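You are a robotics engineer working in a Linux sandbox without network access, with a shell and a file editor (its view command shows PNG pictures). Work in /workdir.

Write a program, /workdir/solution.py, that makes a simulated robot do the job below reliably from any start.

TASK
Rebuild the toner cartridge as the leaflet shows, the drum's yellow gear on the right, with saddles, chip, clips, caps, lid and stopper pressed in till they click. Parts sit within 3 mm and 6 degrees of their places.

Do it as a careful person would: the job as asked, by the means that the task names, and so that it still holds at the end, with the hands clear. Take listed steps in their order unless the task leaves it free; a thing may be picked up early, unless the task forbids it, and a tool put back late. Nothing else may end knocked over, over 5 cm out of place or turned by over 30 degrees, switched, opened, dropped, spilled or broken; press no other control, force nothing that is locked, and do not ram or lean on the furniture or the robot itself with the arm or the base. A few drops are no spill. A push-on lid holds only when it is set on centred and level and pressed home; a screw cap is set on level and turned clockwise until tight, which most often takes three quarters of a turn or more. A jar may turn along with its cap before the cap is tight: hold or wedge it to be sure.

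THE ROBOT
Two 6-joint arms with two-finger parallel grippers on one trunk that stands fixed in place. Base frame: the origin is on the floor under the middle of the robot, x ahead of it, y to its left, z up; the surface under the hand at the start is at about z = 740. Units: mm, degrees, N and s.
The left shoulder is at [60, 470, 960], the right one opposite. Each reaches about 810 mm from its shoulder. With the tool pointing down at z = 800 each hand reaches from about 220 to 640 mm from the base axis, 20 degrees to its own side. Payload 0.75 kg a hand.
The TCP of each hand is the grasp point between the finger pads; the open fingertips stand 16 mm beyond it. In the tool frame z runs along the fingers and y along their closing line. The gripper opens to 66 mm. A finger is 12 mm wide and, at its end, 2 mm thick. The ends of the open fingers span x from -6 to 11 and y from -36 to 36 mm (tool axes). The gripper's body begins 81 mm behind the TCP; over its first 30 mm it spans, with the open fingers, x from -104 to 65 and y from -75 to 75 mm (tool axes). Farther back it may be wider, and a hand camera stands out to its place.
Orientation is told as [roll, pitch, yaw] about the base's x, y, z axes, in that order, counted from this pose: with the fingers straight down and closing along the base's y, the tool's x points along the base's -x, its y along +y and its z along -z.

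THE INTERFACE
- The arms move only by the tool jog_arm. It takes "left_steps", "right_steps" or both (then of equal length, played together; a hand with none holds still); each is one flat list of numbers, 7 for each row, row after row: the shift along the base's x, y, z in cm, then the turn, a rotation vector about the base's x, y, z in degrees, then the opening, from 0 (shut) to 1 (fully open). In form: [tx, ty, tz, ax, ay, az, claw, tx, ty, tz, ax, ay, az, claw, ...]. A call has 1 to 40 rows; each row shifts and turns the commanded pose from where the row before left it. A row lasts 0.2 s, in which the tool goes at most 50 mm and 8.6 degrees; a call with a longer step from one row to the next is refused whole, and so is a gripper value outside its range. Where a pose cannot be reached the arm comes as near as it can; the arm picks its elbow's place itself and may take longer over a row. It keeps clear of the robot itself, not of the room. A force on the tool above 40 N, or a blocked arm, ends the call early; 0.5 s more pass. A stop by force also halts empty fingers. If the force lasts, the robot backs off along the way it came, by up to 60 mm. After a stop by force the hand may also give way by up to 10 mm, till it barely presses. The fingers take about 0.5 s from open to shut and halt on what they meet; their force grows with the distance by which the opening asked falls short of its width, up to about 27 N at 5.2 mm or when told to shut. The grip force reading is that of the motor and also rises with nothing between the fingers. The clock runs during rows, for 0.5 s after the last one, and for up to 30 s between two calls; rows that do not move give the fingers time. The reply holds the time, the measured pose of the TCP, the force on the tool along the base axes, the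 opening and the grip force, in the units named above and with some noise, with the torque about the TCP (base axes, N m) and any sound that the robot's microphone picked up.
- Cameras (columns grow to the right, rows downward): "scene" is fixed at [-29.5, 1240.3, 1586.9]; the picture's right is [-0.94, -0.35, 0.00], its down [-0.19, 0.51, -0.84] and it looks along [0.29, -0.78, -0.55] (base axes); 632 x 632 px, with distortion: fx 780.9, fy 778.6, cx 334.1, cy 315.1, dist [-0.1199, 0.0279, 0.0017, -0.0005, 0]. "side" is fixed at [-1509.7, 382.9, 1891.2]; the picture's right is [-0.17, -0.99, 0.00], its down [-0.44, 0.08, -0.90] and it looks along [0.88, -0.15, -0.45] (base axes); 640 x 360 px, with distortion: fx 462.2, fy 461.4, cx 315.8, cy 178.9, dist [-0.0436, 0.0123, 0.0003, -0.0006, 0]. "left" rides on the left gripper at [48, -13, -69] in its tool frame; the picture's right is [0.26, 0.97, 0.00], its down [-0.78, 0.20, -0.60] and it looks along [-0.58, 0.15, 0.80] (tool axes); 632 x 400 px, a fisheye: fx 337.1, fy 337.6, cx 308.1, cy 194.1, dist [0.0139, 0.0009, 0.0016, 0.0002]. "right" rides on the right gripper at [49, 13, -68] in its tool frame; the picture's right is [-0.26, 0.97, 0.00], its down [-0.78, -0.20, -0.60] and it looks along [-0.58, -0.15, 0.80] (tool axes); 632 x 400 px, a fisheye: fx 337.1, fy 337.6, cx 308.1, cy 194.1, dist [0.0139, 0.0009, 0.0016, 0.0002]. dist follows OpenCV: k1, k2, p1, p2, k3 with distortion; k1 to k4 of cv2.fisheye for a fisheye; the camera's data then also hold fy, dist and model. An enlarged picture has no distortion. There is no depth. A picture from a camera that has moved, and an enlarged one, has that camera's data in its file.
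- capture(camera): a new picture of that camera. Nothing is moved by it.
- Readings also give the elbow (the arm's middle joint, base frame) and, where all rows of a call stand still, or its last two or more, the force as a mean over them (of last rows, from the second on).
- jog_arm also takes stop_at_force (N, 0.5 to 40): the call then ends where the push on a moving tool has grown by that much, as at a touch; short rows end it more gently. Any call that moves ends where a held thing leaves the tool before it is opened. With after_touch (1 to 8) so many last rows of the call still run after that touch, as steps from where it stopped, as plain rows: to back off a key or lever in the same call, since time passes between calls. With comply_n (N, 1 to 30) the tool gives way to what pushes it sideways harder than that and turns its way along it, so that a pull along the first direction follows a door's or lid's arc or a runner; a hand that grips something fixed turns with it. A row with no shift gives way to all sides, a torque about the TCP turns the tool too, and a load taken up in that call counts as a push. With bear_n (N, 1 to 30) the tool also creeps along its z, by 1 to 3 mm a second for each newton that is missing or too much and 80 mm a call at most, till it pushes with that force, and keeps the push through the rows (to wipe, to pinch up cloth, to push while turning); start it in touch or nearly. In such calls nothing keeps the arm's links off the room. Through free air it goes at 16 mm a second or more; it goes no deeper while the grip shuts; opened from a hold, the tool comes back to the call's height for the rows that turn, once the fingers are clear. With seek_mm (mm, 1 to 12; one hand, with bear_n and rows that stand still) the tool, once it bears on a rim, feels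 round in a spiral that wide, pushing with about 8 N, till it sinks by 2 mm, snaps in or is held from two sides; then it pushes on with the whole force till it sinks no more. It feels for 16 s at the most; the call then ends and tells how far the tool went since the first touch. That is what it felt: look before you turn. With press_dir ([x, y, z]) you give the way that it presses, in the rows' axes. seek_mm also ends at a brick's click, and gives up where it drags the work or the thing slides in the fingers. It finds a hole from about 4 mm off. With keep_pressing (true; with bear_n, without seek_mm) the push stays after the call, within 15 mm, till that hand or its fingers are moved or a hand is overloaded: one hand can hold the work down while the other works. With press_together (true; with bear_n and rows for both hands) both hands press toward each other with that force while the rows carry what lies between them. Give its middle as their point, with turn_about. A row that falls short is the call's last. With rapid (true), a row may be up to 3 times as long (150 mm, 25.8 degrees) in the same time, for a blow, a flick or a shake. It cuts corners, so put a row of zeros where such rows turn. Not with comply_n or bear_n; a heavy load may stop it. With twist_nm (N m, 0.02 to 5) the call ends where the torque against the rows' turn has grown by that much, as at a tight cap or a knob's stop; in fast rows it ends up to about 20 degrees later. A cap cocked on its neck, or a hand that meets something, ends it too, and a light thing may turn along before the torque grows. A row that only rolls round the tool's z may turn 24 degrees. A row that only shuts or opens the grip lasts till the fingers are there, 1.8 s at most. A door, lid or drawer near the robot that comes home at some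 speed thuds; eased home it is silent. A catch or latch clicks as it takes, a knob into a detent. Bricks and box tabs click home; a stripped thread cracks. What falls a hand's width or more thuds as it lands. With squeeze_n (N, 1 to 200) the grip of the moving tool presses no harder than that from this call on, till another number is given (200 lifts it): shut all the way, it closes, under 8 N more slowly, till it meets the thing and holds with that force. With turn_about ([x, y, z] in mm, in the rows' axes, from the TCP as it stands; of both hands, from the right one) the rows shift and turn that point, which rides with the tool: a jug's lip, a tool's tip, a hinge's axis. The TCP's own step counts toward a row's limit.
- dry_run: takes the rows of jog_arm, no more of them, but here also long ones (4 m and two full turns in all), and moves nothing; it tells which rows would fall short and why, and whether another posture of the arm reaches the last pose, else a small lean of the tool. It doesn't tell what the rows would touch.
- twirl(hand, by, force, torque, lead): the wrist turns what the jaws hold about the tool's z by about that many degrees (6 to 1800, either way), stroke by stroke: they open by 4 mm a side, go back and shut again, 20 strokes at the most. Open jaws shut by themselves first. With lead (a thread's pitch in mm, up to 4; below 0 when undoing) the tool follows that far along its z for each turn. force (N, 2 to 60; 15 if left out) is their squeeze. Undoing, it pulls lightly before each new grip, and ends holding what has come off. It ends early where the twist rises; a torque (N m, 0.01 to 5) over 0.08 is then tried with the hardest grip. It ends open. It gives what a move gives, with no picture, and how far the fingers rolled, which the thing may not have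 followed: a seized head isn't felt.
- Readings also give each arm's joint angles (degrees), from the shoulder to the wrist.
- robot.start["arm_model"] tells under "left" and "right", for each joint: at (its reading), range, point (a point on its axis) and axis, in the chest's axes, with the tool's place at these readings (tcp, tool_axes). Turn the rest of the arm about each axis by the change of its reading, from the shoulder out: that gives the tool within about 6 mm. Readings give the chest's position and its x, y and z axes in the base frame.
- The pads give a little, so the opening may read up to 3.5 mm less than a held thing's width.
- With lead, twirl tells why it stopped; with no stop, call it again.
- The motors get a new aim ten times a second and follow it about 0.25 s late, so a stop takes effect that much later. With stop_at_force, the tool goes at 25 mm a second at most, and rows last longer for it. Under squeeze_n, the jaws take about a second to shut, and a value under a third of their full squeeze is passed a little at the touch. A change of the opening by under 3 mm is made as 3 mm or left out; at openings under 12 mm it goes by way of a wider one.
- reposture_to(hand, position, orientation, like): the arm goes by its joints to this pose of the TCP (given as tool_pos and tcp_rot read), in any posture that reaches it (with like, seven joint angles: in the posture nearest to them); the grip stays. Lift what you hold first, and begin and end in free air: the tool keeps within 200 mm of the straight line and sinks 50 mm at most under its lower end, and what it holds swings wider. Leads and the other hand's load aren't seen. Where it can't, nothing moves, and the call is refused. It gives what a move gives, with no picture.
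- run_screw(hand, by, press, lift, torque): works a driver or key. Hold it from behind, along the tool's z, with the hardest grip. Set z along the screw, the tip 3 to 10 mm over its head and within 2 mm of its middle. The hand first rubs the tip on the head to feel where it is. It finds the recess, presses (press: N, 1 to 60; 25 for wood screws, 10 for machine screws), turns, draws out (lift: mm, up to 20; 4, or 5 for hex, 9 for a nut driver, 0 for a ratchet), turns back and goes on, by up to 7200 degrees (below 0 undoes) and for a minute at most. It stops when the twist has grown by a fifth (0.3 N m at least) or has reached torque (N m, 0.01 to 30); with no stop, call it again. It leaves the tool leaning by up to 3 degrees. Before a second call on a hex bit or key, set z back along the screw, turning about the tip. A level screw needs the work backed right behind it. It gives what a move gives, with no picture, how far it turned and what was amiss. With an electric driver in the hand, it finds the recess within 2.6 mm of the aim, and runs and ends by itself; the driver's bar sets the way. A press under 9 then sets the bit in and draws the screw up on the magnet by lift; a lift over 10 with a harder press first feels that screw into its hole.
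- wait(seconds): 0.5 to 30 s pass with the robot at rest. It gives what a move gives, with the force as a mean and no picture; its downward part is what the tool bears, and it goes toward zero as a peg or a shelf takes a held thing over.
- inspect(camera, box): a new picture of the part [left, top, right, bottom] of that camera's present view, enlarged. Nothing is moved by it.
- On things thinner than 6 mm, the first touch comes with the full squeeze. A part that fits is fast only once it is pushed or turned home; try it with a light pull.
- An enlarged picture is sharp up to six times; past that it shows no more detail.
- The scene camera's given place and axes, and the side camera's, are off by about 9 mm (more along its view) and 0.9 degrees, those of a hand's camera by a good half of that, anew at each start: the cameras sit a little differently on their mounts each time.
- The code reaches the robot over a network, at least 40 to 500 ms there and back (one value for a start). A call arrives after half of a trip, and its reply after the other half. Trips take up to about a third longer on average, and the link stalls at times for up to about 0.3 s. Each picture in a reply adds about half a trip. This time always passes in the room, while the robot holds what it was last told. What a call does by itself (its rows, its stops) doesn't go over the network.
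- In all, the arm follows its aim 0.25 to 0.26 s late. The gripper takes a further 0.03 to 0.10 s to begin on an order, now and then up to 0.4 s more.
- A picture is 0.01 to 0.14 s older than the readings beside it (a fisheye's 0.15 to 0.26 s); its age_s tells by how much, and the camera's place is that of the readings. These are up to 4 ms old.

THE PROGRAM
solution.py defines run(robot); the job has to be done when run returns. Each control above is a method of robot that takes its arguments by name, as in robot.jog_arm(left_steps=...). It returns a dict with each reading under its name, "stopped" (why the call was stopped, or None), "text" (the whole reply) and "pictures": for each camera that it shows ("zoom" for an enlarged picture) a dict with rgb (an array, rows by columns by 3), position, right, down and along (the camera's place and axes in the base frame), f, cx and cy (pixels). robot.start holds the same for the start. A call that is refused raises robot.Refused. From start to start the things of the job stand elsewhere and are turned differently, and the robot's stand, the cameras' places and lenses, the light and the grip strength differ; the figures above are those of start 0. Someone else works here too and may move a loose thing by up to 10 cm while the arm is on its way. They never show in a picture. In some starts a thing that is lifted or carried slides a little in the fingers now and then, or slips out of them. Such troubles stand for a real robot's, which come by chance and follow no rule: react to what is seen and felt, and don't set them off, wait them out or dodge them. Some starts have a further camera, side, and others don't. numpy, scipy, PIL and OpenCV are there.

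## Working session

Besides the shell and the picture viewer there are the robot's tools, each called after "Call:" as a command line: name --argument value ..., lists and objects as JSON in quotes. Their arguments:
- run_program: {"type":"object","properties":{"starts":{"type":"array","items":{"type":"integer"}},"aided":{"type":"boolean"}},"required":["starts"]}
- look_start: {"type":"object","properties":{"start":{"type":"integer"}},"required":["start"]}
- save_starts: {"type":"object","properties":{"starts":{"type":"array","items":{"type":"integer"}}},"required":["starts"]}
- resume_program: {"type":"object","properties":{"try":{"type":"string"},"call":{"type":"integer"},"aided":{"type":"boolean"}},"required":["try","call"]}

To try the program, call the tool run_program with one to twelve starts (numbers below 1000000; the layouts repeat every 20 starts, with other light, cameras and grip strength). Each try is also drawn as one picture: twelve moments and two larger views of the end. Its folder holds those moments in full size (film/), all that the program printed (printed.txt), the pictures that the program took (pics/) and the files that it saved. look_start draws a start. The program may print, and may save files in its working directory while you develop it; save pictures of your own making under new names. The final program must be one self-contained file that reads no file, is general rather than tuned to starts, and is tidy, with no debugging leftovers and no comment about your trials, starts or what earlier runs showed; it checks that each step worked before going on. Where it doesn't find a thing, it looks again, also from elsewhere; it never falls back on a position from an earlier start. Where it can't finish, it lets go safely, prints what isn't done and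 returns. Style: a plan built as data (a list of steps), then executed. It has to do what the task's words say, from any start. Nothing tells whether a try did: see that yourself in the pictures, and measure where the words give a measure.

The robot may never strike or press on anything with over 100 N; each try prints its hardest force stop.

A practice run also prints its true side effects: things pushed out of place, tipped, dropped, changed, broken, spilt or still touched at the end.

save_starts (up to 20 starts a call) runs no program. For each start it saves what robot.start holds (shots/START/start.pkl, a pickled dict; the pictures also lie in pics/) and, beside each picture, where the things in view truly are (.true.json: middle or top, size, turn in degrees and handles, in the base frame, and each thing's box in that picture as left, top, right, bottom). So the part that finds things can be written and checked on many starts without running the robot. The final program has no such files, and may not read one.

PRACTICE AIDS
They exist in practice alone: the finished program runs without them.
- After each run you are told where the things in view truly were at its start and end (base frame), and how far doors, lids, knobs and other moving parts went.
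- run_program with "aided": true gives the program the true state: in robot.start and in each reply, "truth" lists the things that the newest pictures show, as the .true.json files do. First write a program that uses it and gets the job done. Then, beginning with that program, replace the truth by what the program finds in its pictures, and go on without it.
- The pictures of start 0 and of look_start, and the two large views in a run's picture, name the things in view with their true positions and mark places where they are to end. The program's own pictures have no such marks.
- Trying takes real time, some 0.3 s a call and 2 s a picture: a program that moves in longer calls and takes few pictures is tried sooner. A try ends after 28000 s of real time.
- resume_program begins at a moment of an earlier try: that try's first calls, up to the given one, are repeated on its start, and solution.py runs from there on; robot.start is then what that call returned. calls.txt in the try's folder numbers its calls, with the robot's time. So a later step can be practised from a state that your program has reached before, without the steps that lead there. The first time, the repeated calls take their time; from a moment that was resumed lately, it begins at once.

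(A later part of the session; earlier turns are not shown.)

```bash
cd /workdir; cat dev/src/50_vision* dev/src/60_rig*
```

```text
# ---------------------------------------------------------------- seeing

# Brightness, red over green and green over blue, as logarithms and against the bare table.
PAINTS = {
    'table': (0, 0, 0), 'shade': (-0.3, 0.01, 0.03), 'floor': (-0.4, -0.01, -0.06), 'wood': (-0.17, 0.1, 0.14),
    'black': (-0.9, -0.05, -0.15), 'white': (0.3, -0.07, -0.12), 'grey': (0, -0.07, -0.16), 'blue': (-0.28, -0.35, -0.55),
    'green': (-0.45, -0.5, 0.2), 'teal': (-0.46, -0.93, 0.02), 'yellow': (0, 0, 0.58), 'amber': (-0.03, 0.13, 0.38),
    'orange': (-0.24, 0.35, 0.55), 'red': (-0.38, 0.77, -0.02), 'brown': (-0.65, 0.13, 0.03),
}


def pixels(lens, local):
    """Where points given in a camera's frame show in its picture."""
    scale = 1 / np.maximum(local[:, 2], 1e-3)
    if lens.get('model') == 'fisheye':
        radius = np.hypot(local[:, 0], local[:, 1]) + 1e-9
        angle = np.arctan2(radius, local[:, 2])
        scale = angle * np.polyval(np.r_[lens['dist'][::-1], 1], angle ** 2) / radius
    return local[:, :2] * scale[:, None] * [lens['f'], lens.get('fy', lens['f'])] + [lens['cx'], lens['cy']]


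class View:
    """A camera at a pose, and the bodies that stand in its view."""

    def __init__(self, lens, camera, screens):
        self.lens, self.camera, self.screens = lens, camera, screens
        self.size = np.array(lens['rgb'].shape[1::-1])

    @property
    def eye(self):
        return self.camera[:3, 3]

    def project(self, points):
        return pixels(self.lens, apply(inv(self.camera), np.atleast_2d(points)))

    def scale(self, point):
        """Pixels to a millimetre at that point."""
        return np.linalg.norm(np.diff(self.project([point, point + self.camera[:3, 0]]), axis=0))

    def sees(self, points, subject=None):
        uv = self.project(points)
        seen = ((uv > 3) & (uv < self.size - 4)).all(1)
        for solid, pose, margin in self.screens:
            if solid is not subject and seen.any() and in_line(self.eye, points[seen], apply(pose, solid.middle), solid.radius + margin):
                back = inv(pose)
                seen[seen] = ~solid.hides(apply(back, self.eye), apply(back, points[seen]), margin)
        return seen


class Shot(View):
    """A view and its picture."""

    @cached_property
    def image(self):
        return cv2.GaussianBlur(np.sqrt(self.lens['rgb'].astype('f4') / 255 + 0.01), (0, 0), 0.8)

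    def edges(self, solid, pose, most):
        """The solid's edge points and directions that this picture should show, in the solid's frame."""
        points, along = solid.outline(apply(inv(pose), self.eye), most)
        seen = self.sees(apply(pose, points), solid)
        return points[seen], along[seen]

    def place(self, points, along, pose):
        """Pixels and normals in the picture of such edge points."""
        uv = self.project(apply(pose, points))
        return uv, unit(self.project(apply(pose, points + 0.05 * along)) - uv) @ [[0, 1], [-1, 0]]

    def offsets(self, uv, normals, reach):
        """How far along each normal the nearest clear edge lies, and how clear it is."""
        steps = np.arange(-reach - 1, reach + 2)
        profile = 0
        for aside in (-2, 0, 2):
            xy = ((uv + aside * normals @ [[0, 1], [-1, 0]])[:, None] + steps[:, None] * normals[:, None]).astype('f4')
            profile = profile + cv2.remap(self.image, xy, None, cv2.INTER_LINEAR, borderMode=cv2.BORDER_REPLICATE) / 3
        slope = np.linalg.norm(profile[:, 2:] - profile[:, :-2], axis=2)
        before, here, after = slope[:, :-2], slope[:, 1:-1], slope[:, 2:]
        score = (here >= before) * (here > after) * (here > 0.012) * np.sqrt(here) * np.exp(-1.4 * (steps[2:-2] / reach) ** 2)
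        best = np.arange(len(uv)), score.argmax(1)
        a, b, c = before[best], here[best], after[best]
        fine = np.clip(0.5 * (a - c) / np.minimum(a - 2 * b + c, -1e-9), -0.5, 0.5)
        return steps[2:-2][best[1]] + fine, (score[best] > 0) * b / (b + 0.036)

    def edge_maps(self, step):
        """Blurred maps, shrunk by step, of the edges that face each of eight directions."""
        small = cv2.GaussianBlur(cv2.resize(self.image, None, fx=1 / step, fy=1 / step, interpolation=cv2.INTER_AREA), (0, 0), 0.6)
        gx, gy = cv2.Sobel(small, -1, 1, 0) / 4, cv2.Sobel(small, -1, 0, 1) / 4
        maps = []
        for angle in np.arange(8) * np.pi / 8:
            c, s = np.float32(np.cos(angle)), np.float32(np.sin(angle))
            g = np.maximum(np.linalg.norm(c * gx + s * gy, axis=2) - 1.5 * np.linalg.norm(c * gy - s * gx, axis=2), 0)
            maps.append(cv2.GaussianBlur(cv2.dilate(g / (g + 0.06), np.ones((3, 3))), (0, 0), 1.0))
        return np.array(maps)

    @cached_property
    def paints(self):
        """For each paint, how likely it is at each pixel."""
        r, g, b = np.moveaxis(np.log(self.image) * 2, 2, 0)
        tone = np.dstack([(r + g + b) / 3, r - g, g - b])
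        sample = tone[::4, ::4].reshape(-1, 3)
        beige = sample[(np.abs(sample - (-0.45, 0.1, 0.22)) < (0.6, 0.13, 0.18)).all(1)]
        tone -= np.median(beige, 0) if len(beige) > 200 else (-0.4, 0.1, 0.2)
        tone[..., 0] = np.maximum(tone[..., 0], PAINTS['black'][0])
        odds = {name: (1 + (((tone - value) / (0.28, 0.07, 0.08)) ** 2).sum(2, dtype='f4')) ** -4 for name, value in PAINTS.items()}
        total = sum(odds.values())
        return {name: value / total for name, value in odds.items()}

    def colour_match(self, solid, pose):
        """How well the picture has the solid's paints where they should be."""
        eye = apply(inv(pose), self.eye)
        shown = np.flatnonzero((unit(eye - solid.skin) * solid.normals).sum(1) > 0.4)
        shares = []
        for paint in set(solid.paints[shown]) - {None}:
            points = solid.skin[thinned(shown[solid.paints[shown] == paint], 150)]
            points = apply(pose, points[~solid.hides(eye, points)])
            u, v = self.project(points[self.sees(points, solid)]).round().astype(int).T
            shares += [self.paints[paint][v, u].mean()] if len(u) > 3 else []
        return np.mean(shares) if shares else 0.0


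def in_line(eye, points, centre, radius):
    rays = points - eye
    share = np.clip(rays @ (centre - eye) / (rays * rays).sum(1), 0, 1)
    return np.linalg.norm(eye + rays * share[:, None] - centre, axis=1).min() < radius


def moved_about(pose, pivot, step):
    return nudge(shift(pivot), step) @ shift(-pivot) @ pose


# A solid at a guessed pose, from which it may differ by about slack (mm and degrees along the axes).
Model = namedtuple('Model', 'solid pose slack axes', defaults=(np.eye(3),))
CAMERA_SLACK = (1.5, 1.5, 1.5, 0.3, 0.3, 0.3)


def edge_terms(shot, points, along, pose, reach, pivots):
    """For edge points of a posed solid: how they move across their edges with a step about each pivot, how far off
    the picture has them and how clearly, the width and the noise of that search, and their weight."""
    world = apply(pose, points)
    uv, normals = shot.place(points, along, pose)
    scale = shot.scale(world.mean(0))
    noise = 0.5 + 0.1 * scale
    span = int(np.clip(reach * scale, 2 * noise + 2, 30))
    off, clear = shot.offsets(uv, normals, span)
    pull = np.stack([((shot.project(world + 0.01 * e) - uv) * normals).sum(1) * 100 for e in np.eye(3)], 1)
    return ([np.c_[pull, np.radians(np.cross(world - pivot, pull))] for pivot in pivots],
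            np.c_[off, clear, np.tile([span / 4, noise, 8 / np.sqrt(len(off))], (len(off), 1))])


def fit_all(models, shots, reach, loose=False):
    """Draw the models' edges onto those in the shots, from up to reach mm off; if loose, the cameras after the first
    may be a little off too. Returns each model's pose and the share of its edges that was found."""
    centre = apply(models[0].pose, models[0].solid.middle)
    starts = [m.pose @ shift(m.solid.middle) for m in models] + [shift(centre)] * len(shots)
    slacks = [m.slack for m in models] + [np.array(CAMERA_SLACK) * (1 if loose and k else 1e-3) for k in range(len(shots))]
    weigh = block_diag(*[np.kron(np.eye(2), axes.T) / np.asarray(slack, float)[:, None]
                         for axes, slack in zip([m.axes for m in models] + [np.eye(3)] * len(shots), slacks)])
    places, pairs = list(starts), list(product(range(len(models)), range(len(shots))))
    for stage, share in enumerate((1, 0.8, 0.6, 0.4, 0.25, 0.15, 0.1, 0.1)):
        terms = []
        poses = {(m, k): shift(centre) @ inv(places[len(models) + k]) @ places[m] @ shift(-models[m].solid.middle) for m, k in pairs}
        if stage in (0, 4):
            edges = {(m, k): shots[k].edges(models[m].solid, poses[m, k], 900) for m, k in pairs}
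        for (m, k), (points, along) in edges.items():
            if len(points) >= 20:
                pulls, rest = edge_terms(shots[k], points, along, poses[m, k], reach * share, [places[m][:3, 3], centre])
                J = np.zeros((len(points), len(places), 6))
                J[:, m], J[:, len(models) + k] = pulls[0], -pulls[1]
                terms.append(np.c_[J.reshape(len(J), -1), rest, np.full(len(J), m)])
        if not terms:
            return [(m.pose, 0.0) for m in models]
        terms = np.concatenate(terms)
        J, (off, clear, width, noise, weight, owner) = terms[:, :-6], terms[:, -6:].T
        back = weigh @ np.ravel([step_between(place, start) for place, start in zip(places, starts)])
        step = np.zeros(len(back))
        for _ in range(5):
            w = clear * weight / noise ** 2 / (1 + ((off - J @ step) / width) ** 2) / 4
            step = np.linalg.solve((J.T * w) @ J + weigh.T @ weigh, (J.T * w) @ off + weigh.T @ back)
        places = [nudge(place, s) for place, s in zip(places, step.reshape(-1, 6))]
    found = (np.abs(off - J @ step) < noise + 0.2) * np.minimum(2 * clear, 1) * weight
    return [(place @ shift(-model.solid.middle), found[owner == m].sum() / (weight[owner == m].sum() + 1e-9))
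            for m, (model, place) in enumerate(zip(models, places))]


def fit(solid, pose, shots, slack, reach):
    return fit_all([Model(solid, pose, slack)], shots, reach)[0]


def slide(solid, guesses, shot, reach, normal=Z):
    """Shift each guessed pose by up to reach mm in a plane to where its edges match best; the best come first."""
    shown, _ = shot.edges(solid, guesses[0], 100)
    scale = min(shot.scale(apply(guesses[0], shown.mean(0) if len(shown) else solid.middle)), 30)
    step = max(2, round(scale * (2.0 if solid.radius > 50 else 0.8)))
    span = int(np.ceil(reach * scale / step))
    maps = shot.edge_maps(step)
    windows = np.lib.stride_tricks.sliding_window_view(
        np.pad(maps, ((0, 0), (span, span), (span, span)), constant_values=0.15), (2 * span + 1,) * 2, (1, 2))
    results = []
    for pose in guesses:
        points, along = shot.edges(solid, pose, 150 + int(solid.radius))
        if len(points) >= 20:
            uv, normals = shot.place(points, along, pose)
            facing = np.round(np.arctan2(normals[:, 1], normals[:, 0]) / (np.pi / 8)).astype(int) % 8
            u, v = np.minimum(uv // step, np.array(maps.shape[:0:-1]) - 1).astype(int).T
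            match = windows[facing, v, u].mean(0)
            wanted = (np.array(np.unravel_index(match.argmax(), match.shape))[::-1] - span) * step
            centre = apply(pose, points.mean(0))
            pull = (shot.project(centre + np.eye(3)) - shot.project(centre)).T
            results.append((match.max(), shift(np.linalg.solve(np.r_[pull, [normal]], np.r_[wanted, 0])) @ pose))
    return [pose for _, pose in sorted(results, key=lambda result: -result[0])]


CELL, CORNER, CELLS = 2.5, np.array([150, -600.0]), (256, 480)


def table_cells(height):
    return np.c_[np.indices(CELLS).reshape(2, -1).T * CELL + CORNER, np.full(np.prod(CELLS), height)]


def chart(shots, height, paints, known=()):
    """The table from above, at a height: how likely each paint is in each cell, the known bodies left out."""
    cells = table_cells(height)
    sums, weights = np.zeros((len(paints), *CELLS), 'f4'), np.full(CELLS, 1e-6, 'f4')
    for shot in shots:
        free = np.ones(shot.size[::-1], 'f4')
        for solid, pose, _ in known:
            uv = shot.project(apply(pose, solid.probes))
            u, v = uv[((uv >= 0) & (uv < shot.size)).all(1)].astype(int).T
            free[v, u] = 0
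        free = cv2.erode(free, np.ones((7, 7)))
        coarse = cells.reshape(*CELLS, 3)[2::4, 2::4]
        seen = shot.sees(coarse.reshape(-1, 3)).reshape(coarse.shape[:2]).astype('u1')
        nearness = (300 / np.linalg.norm(coarse - shot.eye, axis=2)) ** 6
        weight = (cv2.erode(seen, np.ones((3, 3))) * nearness).repeat(4, 0).repeat(4, 1)
        uv = shot.project(cells).reshape(*CELLS, 2).astype('f4')
        sums += np.array([cv2.remap(shot.paints[name] * free, uv, None, cv2.INTER_LINEAR) for name in paints]) * weight
        weights += weight
    return dict(zip(paints, sums / (weights + 0.01)))


def sightings(solid, rest, shots, count, known=(), allowed=True):
    """The poses at which the shots look most like this solid in this rest, with their scores."""
    eye = apply(inv(rest), Z * 1e4)
    top = np.flatnonzero(((solid.normals @ rest[2, :3]) > 0.6) & solid.paints.astype(bool))
    top = top[~solid.hides(eye, solid.skin[top])]
    points, paints = apply(rest, solid.skin[top]), solid.paints[top]
    names, areas = np.unique(paints, return_counts=True)
    samples = [(name, p[:2], share / min(area, 40)) for name, area, share in zip(names, areas, areas ** 0.3 / (areas ** 0.3).sum())
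               for p in points[paints == name][np.random.default_rng(0).permutation(area)[:40]]]
    half = np.abs(apply(rest, solid.corners)[:, :2]).max(0) + 9
    samples += [(names[areas.argmax()], half * (s, k)[::order], -1 / 40)
                for s in np.linspace(-1, 1, 10) for k in (-1, 1) for order in (1, -1)]
    pad = int(np.linalg.norm(half) / CELL) + 2
    maps = {name: np.pad(m, pad) for name, m in chart(shots, points[:, 2].mean() - 2, names, known).items()}
    best, yaws = np.full(CELLS, -1.0, 'f4'), np.zeros(CELLS)
    for yaw in np.arange(0, 360, np.clip(400 / solid.radius, 3, 45)):
        score, R = np.zeros(CELLS, 'f4'), turn(Z * yaw)[:2, :2]
        for name, point, weight in samples:
            i, j = (R @ point / CELL).round().astype(int) + pad
            score += np.float32(weight) * maps[name][i:i + CELLS[0], j:j + CELLS[1]]
        yaws[score > best] = yaw
        best = np.maximum(best, score)
    found, best = [], np.where(allowed, best, -1)
    for _ in range(count):
        i, j = np.unravel_index(best.argmax(), CELLS)
        found.append((best[i, j], shift(*(CORNER + CELL * np.array([i, j])), 0) @ turn(Z * yaws[i, j]) @ rest))
        cv2.circle(best, (int(j), int(i)), int(min(half.max(), 40) / CELL), -1, -1)
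    return found
# ---------------------------------------------------------------- moving about and looking

FURNITURE = [Body(Solid([piece], 200), np.eye(4)) for piece in (
    box(150, 1000, -1000, 1000, 600, TABLE), box(-400, 175, -700, 700, 600, 840), box(765, 1000, -1000, 1000, 600, 1000))]
UNKNOWN = Body(Solid([prism(1, -400, 400, [(560, TABLE), (800, TABLE), (800, 990), (620, 990)])], 200), np.eye(4))
FOOTPRINT = Solid([box(-132, 132, -61, 58.5, 0, 47), box(-86, -54, -77, -61, 0, 47)], 20)
DOWN = turn(Y * 180)


class Rig:
    """Both arms among the things on the table."""

    def __init__(self, robot, parts):
        self.robot = robot
        self.arms = [Arm(robot, 'left'), Arm(robot, 'right')]
        self.arms[0].twin, self.arms[1].twin = self.arms[::-1]
        self.shell, self.parts = Part('shell'), parts
        self.rack, self.background = Part('rack'), [UNKNOWN]
        self.edge = self.place = None

    def things(self, but=()):
        """The bodies of all that has been found, held things too. What is fitted counts as part of the shell."""
        for arm in self.arms:
            if arm.held:
                arm.held.pose = arm.tool @ inv(arm.grasp)
        return [p.body for p in [self.shell, self.rack, *self.parts] if p.pose is not None and not p.fitted and p not in but]

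    def obstacles(self, but=()):
        return FURNITURE + self.background + self.things(but)

    def clear(self, arm, path, margin):
        """Whether the arm, with what it holds, keeps that far from everything along a path of joint angles."""
        other = arm.twin
        around = self.obstacles([arm.held]) + [b._replace(margin=b.margin + 25) for b in other.bodies(other.angles, other.gap)]
        for q in path:
            movers = arm.bodies(q, max(arm.gap, arm.opening))
            if arm.held:
                load = Body(arm.held.solid, arm.forward(q) @ inv(arm.grasp))
                if touches([load], movers[3:]):
                    return False
                movers.append(load)
            if touches(movers, around, margin):
                return False
        return True

    def route(self, arm, goal):
        """A path of joint angles through free air to a tool pose, or None."""
        start, end = arm.angles, arm.solve(goal)
        for rise, fall in ((0, 0), (6, 6), (0, 12), (12, 0), (12, 12), (22, 22), (35, 35)):
            stops = [start, *([start - np.eye(6)[1] * rise] if rise else []), *([end - np.eye(6)[1] * fall] if fall else []), end]
            legs = list(zip(stops, stops[1:]))
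            checks = [q for a, b in legs for q in arm.sweep(a, b, 18)]
            away = [q for q in checks if np.abs(q - start).max() > 2.5]
            if min(q[1] for q in stops) > LOWEST[1] - 5 and self.clear(arm, away[::4] + away, 7):
                return [q for a, b in legs for q in arm.sweep(a, b, 20 if arm.held else 32)]

    def travel(self, arm, goal):
        path = self.route(arm, goal)
        if path is None and not self.parked(arm.twin):
            self.park(arm.twin)
            path = self.route(arm, goal)
        if path is None:
            raise Trouble('there is no free way for the %s arm' % arm.hand)
        arm.follow(path)

    def parking(self, arm):
        return shift(300, -450 * arm.side, 960) @ DOWN

    def parked(self, arm):
        return np.linalg.norm(step_between(arm.tool, self.parking(arm))) < 40

    def park(self, arm):
        if not self.parked(arm):
            path = self.route(arm, self.parking(arm))
            arm.follow(path or arm.sweep(arm.angles, arm.angles - np.eye(6)[1] * 15) + arm.sweep(
                arm.angles - np.eye(6)[1] * 15, arm.solve(self.parking(arm))))

    def screens(self, arm, tool, but):
        """What may stand in the view of an arm's camera."""
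        other = arm.twin
        others = [b._replace(margin=b.margin + 3) for b in other.bodies(other.angles, other.gap)]
        return fingers(tool, arm.gap, 1.5) + others + [b._replace(margin=0.7) for b in self.things(but)]

    def shoot(self, arm, points=None, but=()):
        """A picture from an arm's camera, enlarged to take in the points if there are any; but: what is looked at."""
        camera = arm.tool @ arm.mount
        if points is None:
            picture = self.robot.capture(camera=arm.hand)['pictures'][arm.hand]
        else:
            size = np.array(arm.lens['rgb'].shape[1::-1])
            uv = np.clip(pixels(arm.lens, apply(inv(camera), points)), 0, size)
            least = max(105, 60 * arm.lens['f'] / np.linalg.norm(np.mean(points, 0) - camera[:3, 3]))
            half = np.minimum(max(np.ptp(uv, axis=0).max(), least), size) / 2
            middle = np.clip((uv.min(0) + uv.max(0)) / 2, half, size - half)
            frame = [int(v) for v in (*(middle - half), *(middle + half))]
            picture = self.robot.inspect(camera=arm.hand, box=frame)['pictures']['zoom']
        return Shot(picture, camera, self.screens(arm, arm.tool, but))

    def viewpoints(self, arm, target, distances, leans):
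        """Tool poses within reach whose camera has the target in front of it, with their strain."""
        ray = apply(arm.mount @ turn(X * 11), Z) - arm.mount[:3, 3]
        spins = about(Z, 20) @ turn(X * 180) @ upright(ray) @ shift(-arm.mount[:3, 3])
        poses = np.concatenate([shift(target) @ turn(Z * side) @ turn(Y * lean) @ shift(Z * distance) @ spins
                                for distance in distances for lean in leans for side in range(0, 360, 30 if lean else 360)])
        strain = arm.strain(poses)
        return poses[strain < np.inf], strain[strain < np.inf]

    def share_seen(self, arm, tool, points, but):
        view = View(arm.lens, tool @ arm.mount, self.screens(arm, tool, but))
        return view.sees(points).mean()

    def face(self, arms, points, distances, leans, but=(), dislike=None, enough=0.95):
        """Bring one of the arms to where its camera sees the points; returns that arm, or None."""
        target, options = points.mean(0), []
        for arm in arms:
            poses, cost = self.viewpoints(arm, target, distances, leans)
            cost += np.abs(arm.solve(poses) - arm.angles) @ [1, 1, 1, 1, 1, 0.5] / 400
            cost += dislike(arm, poses) if dislike else 0
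            options += [(c, arm, pose) for c, pose in zip(cost, poses)]
        options.sort(key=lambda option: option[0])
        for need in (enough, 0.75 * enough, 0.4 * enough):
            for _, arm, pose in options[:400]:
                if self.share_seen(arm, pose, points, but) >= need and self.clear(arm, [arm.solve(pose)], 25):
                    self.travel(arm, pose)
                    return arm
```

```bash
cd /workdir; cat dev/src/70_senses* dev/src/75_planner*
```

```text
# ---------------------------------------------------------------- calibrating and finding

# The shell's pose in the frame of an arm's camera, at these joint readings.
Sight = namedtuple('Sight', 'arm reading local')


def grid_over(middle, half_x, half_y):
    return middle + np.array([(x * half_x, y * half_y, 0) for x in (-1, 0, 1) for y in (-1, 0, 1)])


def bounds(solid, pose, margin=0.0):
    return apply(pose, list(product(*zip(solid.low - margin, solid.high + margin))))


class Senses(Rig):
    """The rig, able to learn its own errors and to find the things."""

    def measure_mount(self, arm):
        """Find where the camera truly sits on the hand, from the look of the fingers."""
        edges = FingerEdges(arm.gap)
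        for attempt in range(4):
            tool = arm.tool
            shot = self.shoot(arm, apply(tool, edges.rows[::8, :3]))
            shot.screens = []
            ray = unit(apply(tool, edges.middle) - shot.eye)
            guesses = slide(edges, [shift(ray * d) @ tool for d in range(-15, 16, 3)], shot, 16, ray)
            seen, found = max((fit(edges, pose, [shot], (9, 9, 9, 0.4, 0.4, 0.4), 2.5, tool) for pose in guesses[:3]),
                              key=lambda result: result[1])
            LOG('mount', arm.hand, found, (inv(seen) @ shot.camera)[:3, 3] - arm.mount[:3, 3])
            if found > 0.75:
                arm.mount = arm.seen_mount = inv(seen) @ shot.camera
                return
            self.travel(arm, shift(60, 70 * arm.side, 0) @ tool)
        raise Trouble('the %s camera does not show the fingers' % arm.hand)

    def scan(self, low, high, times):
        """Wide pictures that show each spot of this stretch of the table so many times, as far as they can."""
        def spots(pitch):
            return np.array([(low[0] + (high[0] - low[0]) * u, low[1] + (high[1] - low[1]) * v, TABLE)
                             for u in spaced(high[0] - low[0], pitch) for v in spaced(high[1] - low[1], pitch)])

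        cells, options, shots = spots(30), [], []
        for arm, spot in product(self.arms, spots(130)):
            poses, strain = self.viewpoints(arm, spot, (330,), (0, 20))
            for pose in thinned(poses[strain < 1], 14):
                view = View(arm.lens, pose @ arm.mount, fingers(pose, FULL_GAP, 4))
                options.append((arm, pose, view.sees(cells) & (unit(view.eye - cells)[:, 2] > 0.68)))
        wanted, chosen = np.full(len(cells), times), []
        while options and len(chosen) < 14:
            arm, pose, seen = options.pop(np.argmax([(wanted[seen] ** 2).sum() for _, _, seen in options]))
            if (wanted[seen] ** 2).sum() < max(2, len(cells) / 60):
                break
            if not touches(arm.bodies(arm.solve(pose), FULL_GAP), self.obstacles(), 20):
                wanted = np.maximum(wanted - seen, 0)
                chosen.append((arm, pose))
        for arm in self.arms:
            for pose in sorted((pose for a, pose in chosen if a is arm), key=lambda pose: arm.solve(pose)[5]):
                self.travel(arm, pose)
                shots.append(self.shoot(arm, but=[self.shell, self.rack, *self.parts]))
            self.park(arm)
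        return shots

    def shell_in(self, shot, guesses, doubt):
        """The shell's pose as one shot has it when the camera's own is doubt mm off, and how well it fits."""
        solid = self.shell.solid
        ray = unit(apply(guesses[0], solid.middle) - shot.eye)
        spread = (-1, -0.5, 0, 0.5, 1) if doubt > 6 else (0,)
        guesses = [shift(ray * far * doubt / 2) @ moved_about(pose, apply(pose, solid.middle), np.r_[0, 0, 0, ray * roll * doubt / 7])
                   for pose in guesses for far in spread for roll in spread]
        fits = [fit(solid, pose, [shot], (20, 20, 20, 5, 5, 5), 5) for pose in slide(solid, guesses, shot, doubt + 5, ray)[:4]]
        pose, _ = max(fits, key=lambda result: result[1], default=(guesses[0], 0))
        return fit(solid, pose, [shot], (20, 20, 20, 5, 5, 5), 2.5)

    def shell_anywhere(self, arm):
        """Find the shell wherever it stands in the view of an arm's camera."""
        shell = self.shell
        _, pose = sightings(shell.solid, shell.kind.rests[0], [self.shoot(arm)], 1)[0]
        shot = self.shoot(arm, bounds(shell.solid, pose, 25))
        flipped = moved_about(pose, apply(pose, shell.solid.middle), np.r_[0, 0, 0, 0, 0, 180])
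        return max((self.shell_in(shot, [guess], 35) for guess in (pose, flipped)), key=lambda result: result[1])

    def calibrate(self):
        """Find the joints' offsets and the shell, from pictures of the shell in many postures."""
        shell, (left, right), sights = self.shell, self.arms, []
        for arm in self.arms:
            self.park(arm)
        for arm in self.arms:
            self.measure_mount(arm)
        shell.pose = None
        shell.pose = sightings(shell.solid, shell.kind.rests[0], self.scan((330, -300), (680, 300), 1), 1)[0][1]
        for arm, wanted in ((left, 7), (right, 7), (left, 8)):
            failed = []
            while (good := sum(sight.arm is arm for sight in sights)) < wanted:
                def sameness(arm, poses):
                    postures = failed + [sight.reading for sight in sights if sight.arm is arm]
                    gaps = [np.linalg.norm((arm.solve(poses) - q) / (25, 30, 40, 45, 40, 90), axis=1) for q in postures]
                    return sum(4 * np.exp(-gap ** 2 / 3) for gap in gaps)

                self.face([arm], apply(shell.pose, grid_over(Z * 25, 110, 45)), (240, 300), (0, 20, 35, 48) if good else (0, 20, 30),
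                          [shell], sameness, 0.75)
                shot = self.shoot(arm, bounds(shell.solid, shell.pose, 10 if good > 2 else 30))
                pose, found = self.shell_in(shot, [shell.pose], (45, 30, 20, 10)[min(good, 3)]) if sights else (None, 0)
                if found < 0.5:
                    pose, found = self.shell_anywhere(arm)
                LOG('calib', arm.hand, found, arm.angles, step_between(shell.pose, pose))
                if found < 0.5:
                    failed.append(arm.reading)
                    if len(failed) > 4:
                        raise Trouble('the %s camera cannot make out the shell' % arm.hand)
                    continue
                sights.append(Sight(arm, arm.reading, inv(shot.camera) @ pose))
                if self.solve_offsets(sights, pose) > 6:
                    raise Trouble('the shell has been moved')
            self.park(arm)

    def solve_offsets(self, sights, latest):
        """Set the joint offsets, the cameras' slight turns and the shell's pose that explain the sights best.
        Returns the worst misfit in mm."""
        def unpack(x):
            errors = {arm: (e[:6], moved_about(arm.seen_mount, FingerEdges.middle, np.r_[0, 0, 0, e[6:]]))
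                      for arm, e in zip(self.arms, x[3:].reshape(2, 9))}
            return shift(x[0], x[1], TABLE) @ turn(Z * x[2]), errors

        def misfits(pose, errors):
            return np.array([step_between(pose, arm.forward(reading + errors[arm][0]) @ errors[arm][1] @ local)
                             for arm, reading, local in sights])

        def residuals(x):
            seen = misfits(*unpack(x)) / (0.7, 0.7, 0.7, 0.25, 0.25, 0.2)
            soften = (1 + (seen ** 2).sum(1, keepdims=True) / 12) ** -0.35
            return np.r_[(seen * soften).ravel(), x[3:] / np.tile((0.6, 0.8, 0.8, 2, 2, 3, 0.2, 0.2, 0.2), 2)]

        start = np.r_[latest[:2, 3], heading(latest[:, 0]), np.ravel([np.r_[arm.offset, 0, 0, 0] for arm in self.arms])]
        self.shell.pose, errors = unpack(least_squares(residuals, start).x)
        for arm in self.arms:
            arm.aim = arm.aim + errors[arm][0] - arm.offset
            arm.offset, arm.mount = errors[arm]
        LOG('  solved', [a.offset for a in self.arms], np.linalg.norm(misfits(self.shell.pose, errors)[:, :3], axis=1).max(), np.sqrt((misfits(self.shell.pose, errors) ** 2).mean(0)))
        return np.linalg.norm(misfits(self.shell.pose, errors)[:, :3], axis=1).max()

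    def survey(self):
        """Find the table's edge, the rack, the parts, and whatever else stands at the back."""
        shots = self.scan((180, -580), (740, 580), 2)
        DUMP('survey', shots)
        view = chart(shots, TABLE, ['table', 'shade'])
        bare = np.median(view['table'][:80, 60:-60], axis=1)
        self.edge = CORNER[0] + CELL * (3 + np.argmax(np.cumsum(0.4 - bare)))
        self.background = [UNKNOWN._replace(pose=shift(self.shell.middle[0] - 480, 0, 0))]
        _, self.rack.pose = sightings(self.rack.solid, self.rack.kind.rests[0], shots, 1)[0]
        self.rack.pose, found = fit(self.rack.solid, self.rack.pose, shots, (8, 8, 0.1, 0.05, 0.05, 4), 10)
        LOG('edge', self.edge, 'rack', self.rack.middle, found)
        for part in self.parts[::-1]:
            if part.kind.long:
                self.search(part, shots)
        self.outline_background(view['table'] + view['shade'] < 0.4)
        for part in self.parts:
            if not part.kind.long:
                self.search(part, shots)

    def outline_background(self, covered):
        """What covers the back of the table and is no thing of the job is kept clear of, as a wall."""
        cells = table_cells(TABLE + 2)
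        for solid, pose, _ in self.things():
            local = apply(inv(pose), cells)
            covered &= ((local < solid.low - 28) | (local > solid.high + 28)).any(1).reshape(CELLS)
        crowded = covered.reshape(CELLS[0] // 8, 8, -1, 8).mean((1, 3)) > 0.45
        corners = [(x, y) for x, y in CORNER + 8 * CELL * np.argwhere(crowded) if x > 520 and abs(y) < 480]
        fronts = {y: min(x for x, beside in corners if abs(beside - y) < 30) for _, y in corners}
        pieces = [prism(1, y, y + 20, [(x - 10, TABLE), (900, TABLE), (900, 990), (x + 40, 990)]) for y, x in fronts.items()]
        self.background = [Body(Solid(pieces, 200), np.eye(4))] if pieces else []
        LOG('background', {int(y): int(x) for y, x in sorted(fronts.items())[::3]})

    def search(self, part, shots):
        """Look closely at the likeliest places in these shots till the part is found there."""
        kind, part.pose = part.kind, None
        cells = table_cells(TABLE + 2)
        allowed = (cells[:, 0] > self.edge) & (cells[:, 0] < 760) & (np.abs(cells[:, 1]) < 580)
        for solid, pose, _ in [] if kind.long else self.background:
            allowed[allowed] = solid.depth(apply(inv(pose), cells[allowed])) > 20
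        known = self.things([self.rack])
        candidates = [s for rest in kind.rests[:2] for s in sightings(kind.solid, rest, shots, 4, known, allowed.reshape(CELLS))]
        tried = []
        for score, pose in sorted(candidates, key=lambda candidate: -candidate[0]):
            if kind.long:
                pose = self.laid(kind, pose, shots)
            middle = apply(pose, kind.solid.middle)
            if score > 0.08 and len(tried) < 4 and all(np.linalg.norm(middle - t) > 12 for t in tried):
                tried.append(middle)
                part.pose = pose
                LOG('candidate', kind.name, score, middle)
                if self.examine(part):
                    return True
                part.pose = None
        return False

    def examine(self, part):
        """Take a close look at where the part should lie; whether it is there."""
        long = part.kind.long
        arm = self.face(self.arms, bounds(part.solid, part.pose, 2 if long else 12), (260, 320) if long else (170, 210),
                        (0, 15, 30) if long else (20, 32), [part], enough=0.85 if long else 0.99)
        return arm is not None and self.recognise(part, self.shoot(arm, bounds(part.solid, part.pose, 20), [part]), 14)

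    def recognise(self, part, shot, reach, anyhow=True):
        """Fit the part to a shot as it lay or, if it may lie anyhow, in the way of lying that fits best."""
        kind, solid = part.kind, part.solid
        turned = [moved_about(part.pose, part.middle, np.r_[0, 0, 0, 0, 0, a]) for a in (0, -3, 3, 180, 177, 183)]
        groups = [turned[:3], turned[3:]] if kind.long else [turned[:1]] + [
            [shift(*part.middle[:2], 0) @ pose for pose in kind.turnings(rest, 140 / solid.radius)] for rest in kind.rests]
        slack = (5, 5, 0.4, 0.15, 0.15, 3 if kind.long else 8)
        results = [fit(solid, part.pose, [shot], slack, 3)]
        for guesses in groups if anyhow else groups[:1]:
            results += [fit(solid, pose, [shot], slack, 4 if kind.long else 2)
                        for pose in slide(solid, guesses, shot, reach)[:1 if kind.long else 4]]
        found, colour, pose = max(((found, shot.colour_match(solid, pose), pose) for pose, found in results),
                                  key=lambda result: result[0] + 0.6 * result[1])
        LOG('  recognise', kind.name, found, colour, apply(pose, solid.middle), pose[2, :3], round(heading(pose[:, 0])), np.sort([r[1] for r in results])[::-1][:6])
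        DUMP('recognise', (kind.name, shot, part.pose, pose))
        if found > (0.45 if kind.long or not anyhow else 0.6) and (colour > 0.15 or found > 0.65 and not anyhow):
            part.pose = pose
            return True
        return False

    def laid(self, kind, pose, shots):
        """Fit a long part to wide shots. A roller lies on the rack or on the table, or leans from one to the other."""
        if kind.rolls:
            pose, _ = fit(kind.solid, pose, shots, (8, 8, 6, 3, 3, 3), 8)
            over = (np.abs(apply(inv(self.rack.pose) @ pose, np.outer(np.linspace(-110, 110, 11), X))[:, :2]) < (87, 106)).all(1)
            if over.any() and over.sum() < 6:
                return pose
            pose = shift(*pose[:2, 3], 0) @ turn(Z * heading(pose[:, 0])) @ kind.rests[int(over.any())]
        return fit(kind.solid, pose, shots, (8, 8, 0.1, 0.05, 0.05, 3), 8)[0]

    def find_shell(self):
        """Take a close look at the shell where it should stand."""
        shell = self.shell
        shell.pose = shift(*shell.pose[:2, 3], TABLE) @ turn(Z * heading(shell.pose[:, 0]))
        arm = self.face(self.arms, apply(shell.pose, grid_over(Z * 25, 120, 55)), (260, 320), (0, 15), [shell])
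        pose, found = self.shell_in(self.shoot(arm, bounds(shell.solid, shell.pose, 20)), [shell.pose], 10)
        LOG('find shell', found, step_between(shell.pose, pose))
        if found < 0.45:
            raise Trouble('the shell is not where it was')
        shell.pose = shift(*pose[:2, 3], TABLE) @ turn(Z * heading(pose[:, 0]))
# ---------------------------------------------------------------- choosing how to take a thing and where to leave it

PLAY, BACK, LIFT = 7.0, 45.0, 50.0
TRANSFER_COST = 1.5

Grasps = namedtuple('Grasps', 'poses tips widths costs')
# An arm takes a thing at one pose and leaves it at another; grasp is the tool's pose in the thing's frame.
Transfer = namedtuple('Transfer', 'arm grasp width start end final')


@cache
def grasps_of(kind):
    """All the ways to hold a kind of thing: poses and fingertip corners by symmetry and grasp."""
    poses, widths, costs = [], [], []
    angles = 7.5 * (np.arange(-6, 7) if kind.long else np.arange(48))
    for (middle, closing, width), angle, (depth, shallow) in product(kind.grips, angles, ((0, 0.5), (2, 0.25), (4.5, 0.05), (8, 0))):
        tip = shift(middle) @ turn(Z * 90 * closing[0]) @ turn(Y * (180 + angle)) @ shift(Z * depth)
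        for pose in tip @ TWICE @ shift(-3, 0, -16):
            if (depth > 2 or not kind.long) and not touches(fingers(pose @ shift(Z * 1.2), width + 1), [Body(kind.solid, np.eye(4))]):
                poses.append(pose)
                widths.append(width)
                costs.append(shallow + (middle[0] / 70) ** 2 + 0.2 * (width != kind.grips[0][2]))
    corners = np.array([[(x, k * (width + PLAY) / 2, 16, 1) for x in (-1.8, 7.8) for k in (-1, 1)] for width in widths])
    poses = kind.same[:, None] @ np.array(poses)
    return Grasps(poses, poses[..., :3, :] @ corners.transpose(0, 2, 1), widths, np.array(costs))


class Stand:
    """A pose at which a thing may be taken or left, and what each hold (an arm and a grasp) costs there."""

    def __init__(self, arms, kind, pose, around, tight=False, detour=0.0):
        self.arms, self.pose, self.around, self.tight = arms, pose, around, tight
        self.grasps, self.checked = grasps_of(kind), set()
        up = pose[2, :3]
        lean = np.degrees(np.arccos(np.clip(-self.grasps.poses[..., :3, 2] @ up, -1, 1)))
        usable = (lean < 56) & ((up @ self.grasps.tips).min(-1) + pose[2, 3] > TABLE + 1.2)
        tools = pose @ self.grasps.poses[usable]
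        glance = np.degrees(np.arccos(np.clip(tools[:, 2, :3] @ (0.47, 0, -0.88), -1, 1)))
        awkward = (1.0 if tight else 0.6) * ((lean[usable] / 45) ** 2 + np.maximum(glance / 35 - 1.2, 0) ** 2)
        self.costs = np.full((len(arms), *usable.shape), np.inf, 'f4')
        for arm, costs in zip(arms, self.costs):
            strains = arm.strain(np.array([tools, shift(Z * LIFT) @ tools, tools @ shift(-Z * BACK)]))
            costs[usable] = awkward + (1, 0.2, 0.2) @ strains
        self.costs += self.grasps.costs + detour / 2000
        self.best = self.costs.min(1).ravel()

    def choice(self, hold):
        """The indices of the arm, the best symmetry and the grasp."""
        k, g = divmod(hold, len(self.grasps.widths))
        return k, self.costs[k, :, g].argmin(), g

    def confirm(self, hold):
        """Whether the hand has room for that hold; if it has not, the choice is struck out."""
        k, s, g = self.choice(hold)
        play, near = (2, 0.3) if self.tight else (PLAY, 1)
        arm, tool, gap = self.arms[k], self.pose @ self.grasps.poses[s, g], self.grasps.widths[g] + play
        ways = [(shift(-Z * 1.5 * self.tight) @ tool, near), (tool @ shift(-Z * 12), near), (shift(Z * 12) @ tool, near),
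                (tool @ shift(-Z * BACK), 8), (shift(Z * LIFT) @ tool, 8)]
        if (k, s, g) in self.checked or not any(touches(arm.bodies(arm.solve(pose), gap), self.around, margin) for pose, margin in ways):
            self.checked.add((k, s, g))
            return True
        self.costs[k, s, g] = np.inf
        self.best[hold] = self.costs[k, :, g].min()
        return False


def cheapest_chain(start, spots, end, direct):
    """The cost and the (stand, hold) pairs of the best way from start to end, over two spots at most."""
    table = np.array([spot.best for spot in spots])
    while True:
        onward, links = [end.best], []
        for _ in range(2 if spots else 0):
            take = table + onward[-1]
            leave = table + (take.min(1) + TRANSFER_COST)[:, None]
            onward.append(leave.min(0))
            links.append((leave, take))
        totals = start.best + np.array(onward)
        totals[0] += 0 if direct else np.inf
        stops, hold = np.unravel_index(totals.argmin(), totals.shape)
        if totals.min() == np.inf:
            return np.inf, []
        chain, visited = [(start, hold)], []
        for leave, take in links[:stops][::-1]:
            k = leave[:, hold].argmin()
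            chain += [(spots[k], hold), (spots[k], take[k].argmin())]
            hold = take[k].argmin()
            visited.append(k)
        chain.append((end, hold))
        if all(stand.confirm(hold) for stand, hold in chain[::-1]):
            return totals.min(), chain
        for k in visited:
            table[k] = spots[k].best


class Planner(Senses):
    """The rig, able to work out how a thing gets to its place."""

    def workplace(self):
        """Where the shell should stand for both arms to reach all of it; as it is, if that is nearly as good."""
        def cost(place):
            track = self.track(place)
            ends = [self.rack, *(part for part in self.parts if part.kind.long and not part.fitted)]
            return (((place[0, 3] - max(405, self.edge + 125)) / 25) ** 2 + (place[1, 3] / 50) ** 2
                    + sum(20 if part is self.rack else 4 for part in ends if touches([part.body], track, 8)))

        pose = self.shell.pose
        facing = 90 * np.sign(heading(pose[:, 0]))
        best = min((shift(x, y, TABLE) @ turn(Z * facing) for x in range(400, 451, 10) if x > self.edge + 100
                    for y in range(-110, 111, 10)), key=cost)
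        return pose if cost(pose) + ((heading(pose[:, 0]) - facing) / 10) ** 2 < cost(best) + 2 else best

    def track(self, place):
        """The room that the shell sweeps on its way to a place."""
        step = step_between(self.shell.pose, place)
        return [Body(FOOTPRINT, nudge(self.shell.pose, step * share)) for share in np.linspace(0, 1, 4)]

    def spots(self, part):
        """Poses on the free table at which a part may be put down."""
        kind, around = part.kind, self.things([part]) + self.background + self.track(self.place)
        cells = np.array([(x, y, TABLE + 3) for x in np.arange(self.edge + 28, 600, 15) for y in range(-480, 481, 15)
                          if np.hypot(x - 60, abs(y) - 470) < 680])
        room = np.min([solid.depth(apply(inv(pose), cells)) for solid, pose, _ in around], 0)
        chosen = []
        for k in np.argsort(-np.minimum(room, 40) + np.abs(cells[:, 1]) / 20):
            if room[k] > 28 and len(chosen) < 30 and all(np.linalg.norm(cells[k] - other) > 50 for other in chosen):
                chosen.append(cells[k])
        rests = kind.rests[:1 if kind.long else 2]
        poses = [shift(*cell[:2], 0) @ pose for cell in chosen for rest in rests for pose in kind.turnings(rest, 22.5)]
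        return [pose for pose in poses if bounds(part.solid, pose)[:, 0].min() > self.edge + 10
                and not touches([Body(part.solid, pose)], around, 15)]

    def next_transfer(self, part, direct=True):
        """The first transfer on the best way from where a part lies to its seat."""
        kind, shell = part.kind, self.place
        around = self.obstacles([part])
        start = Stand(self.arms, kind, part.pose, around, tight=touches([part.body], [Body(FOOTPRINT, self.shell.pose)]))
        end = Stand(self.arms, kind, shift(Z * part.drop) @ shell @ part.seat, around if direct else FURNITURE + [Body(self.shell.solid, shell)], tight=True)
        cost, chain = cheapest_chain(start, [], end, direct)
        if cost > TRANSFER_COST + 1:
            spots = [Stand(self.arms, kind, pose, around, detour=sum(np.linalg.norm((pose - s.pose)[:2, 3]) for s in (start, end)))
                     for pose in self.spots(part)]
            cost, chain = cheapest_chain(start, spots, end, direct)
        if not chain:
            raise Trouble('no grasp takes the %s from where it lies to its place' % kind.name)
        LOG('plan', kind.name, cost, ' '.join('%s(%d,%d,up%d)%d°w%d=%.1f' % ('LR'[s.choice(h)[0]], *s.pose[:2, 3], np.abs(s.pose[2, :3]).argmax(), round(np.degrees(np.arccos(min(1, -(s.pose @ s.grasps.poses[s.choice(h)[1:]])[2, 2])))), s.grasps.widths[s.choice(h)[2]], s.best[h]) for s, h in chain))
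        return self.transfer_of(kind, chain)

    def transfer_of(self, kind, chain):
        (start, hold), (end, _) = chain[:2]
        (k, s, g), (_, t, _) = start.choice(hold), end.choice(hold)
        grasp = start.grasps.poses[s, g]
        pose = end.pose @ kind.same[t] @ inv(kind.same[s])
        return Transfer(self.arms[k], grasp, start.grasps.widths[g], start.pose, pose, len(chain) == 2)
```

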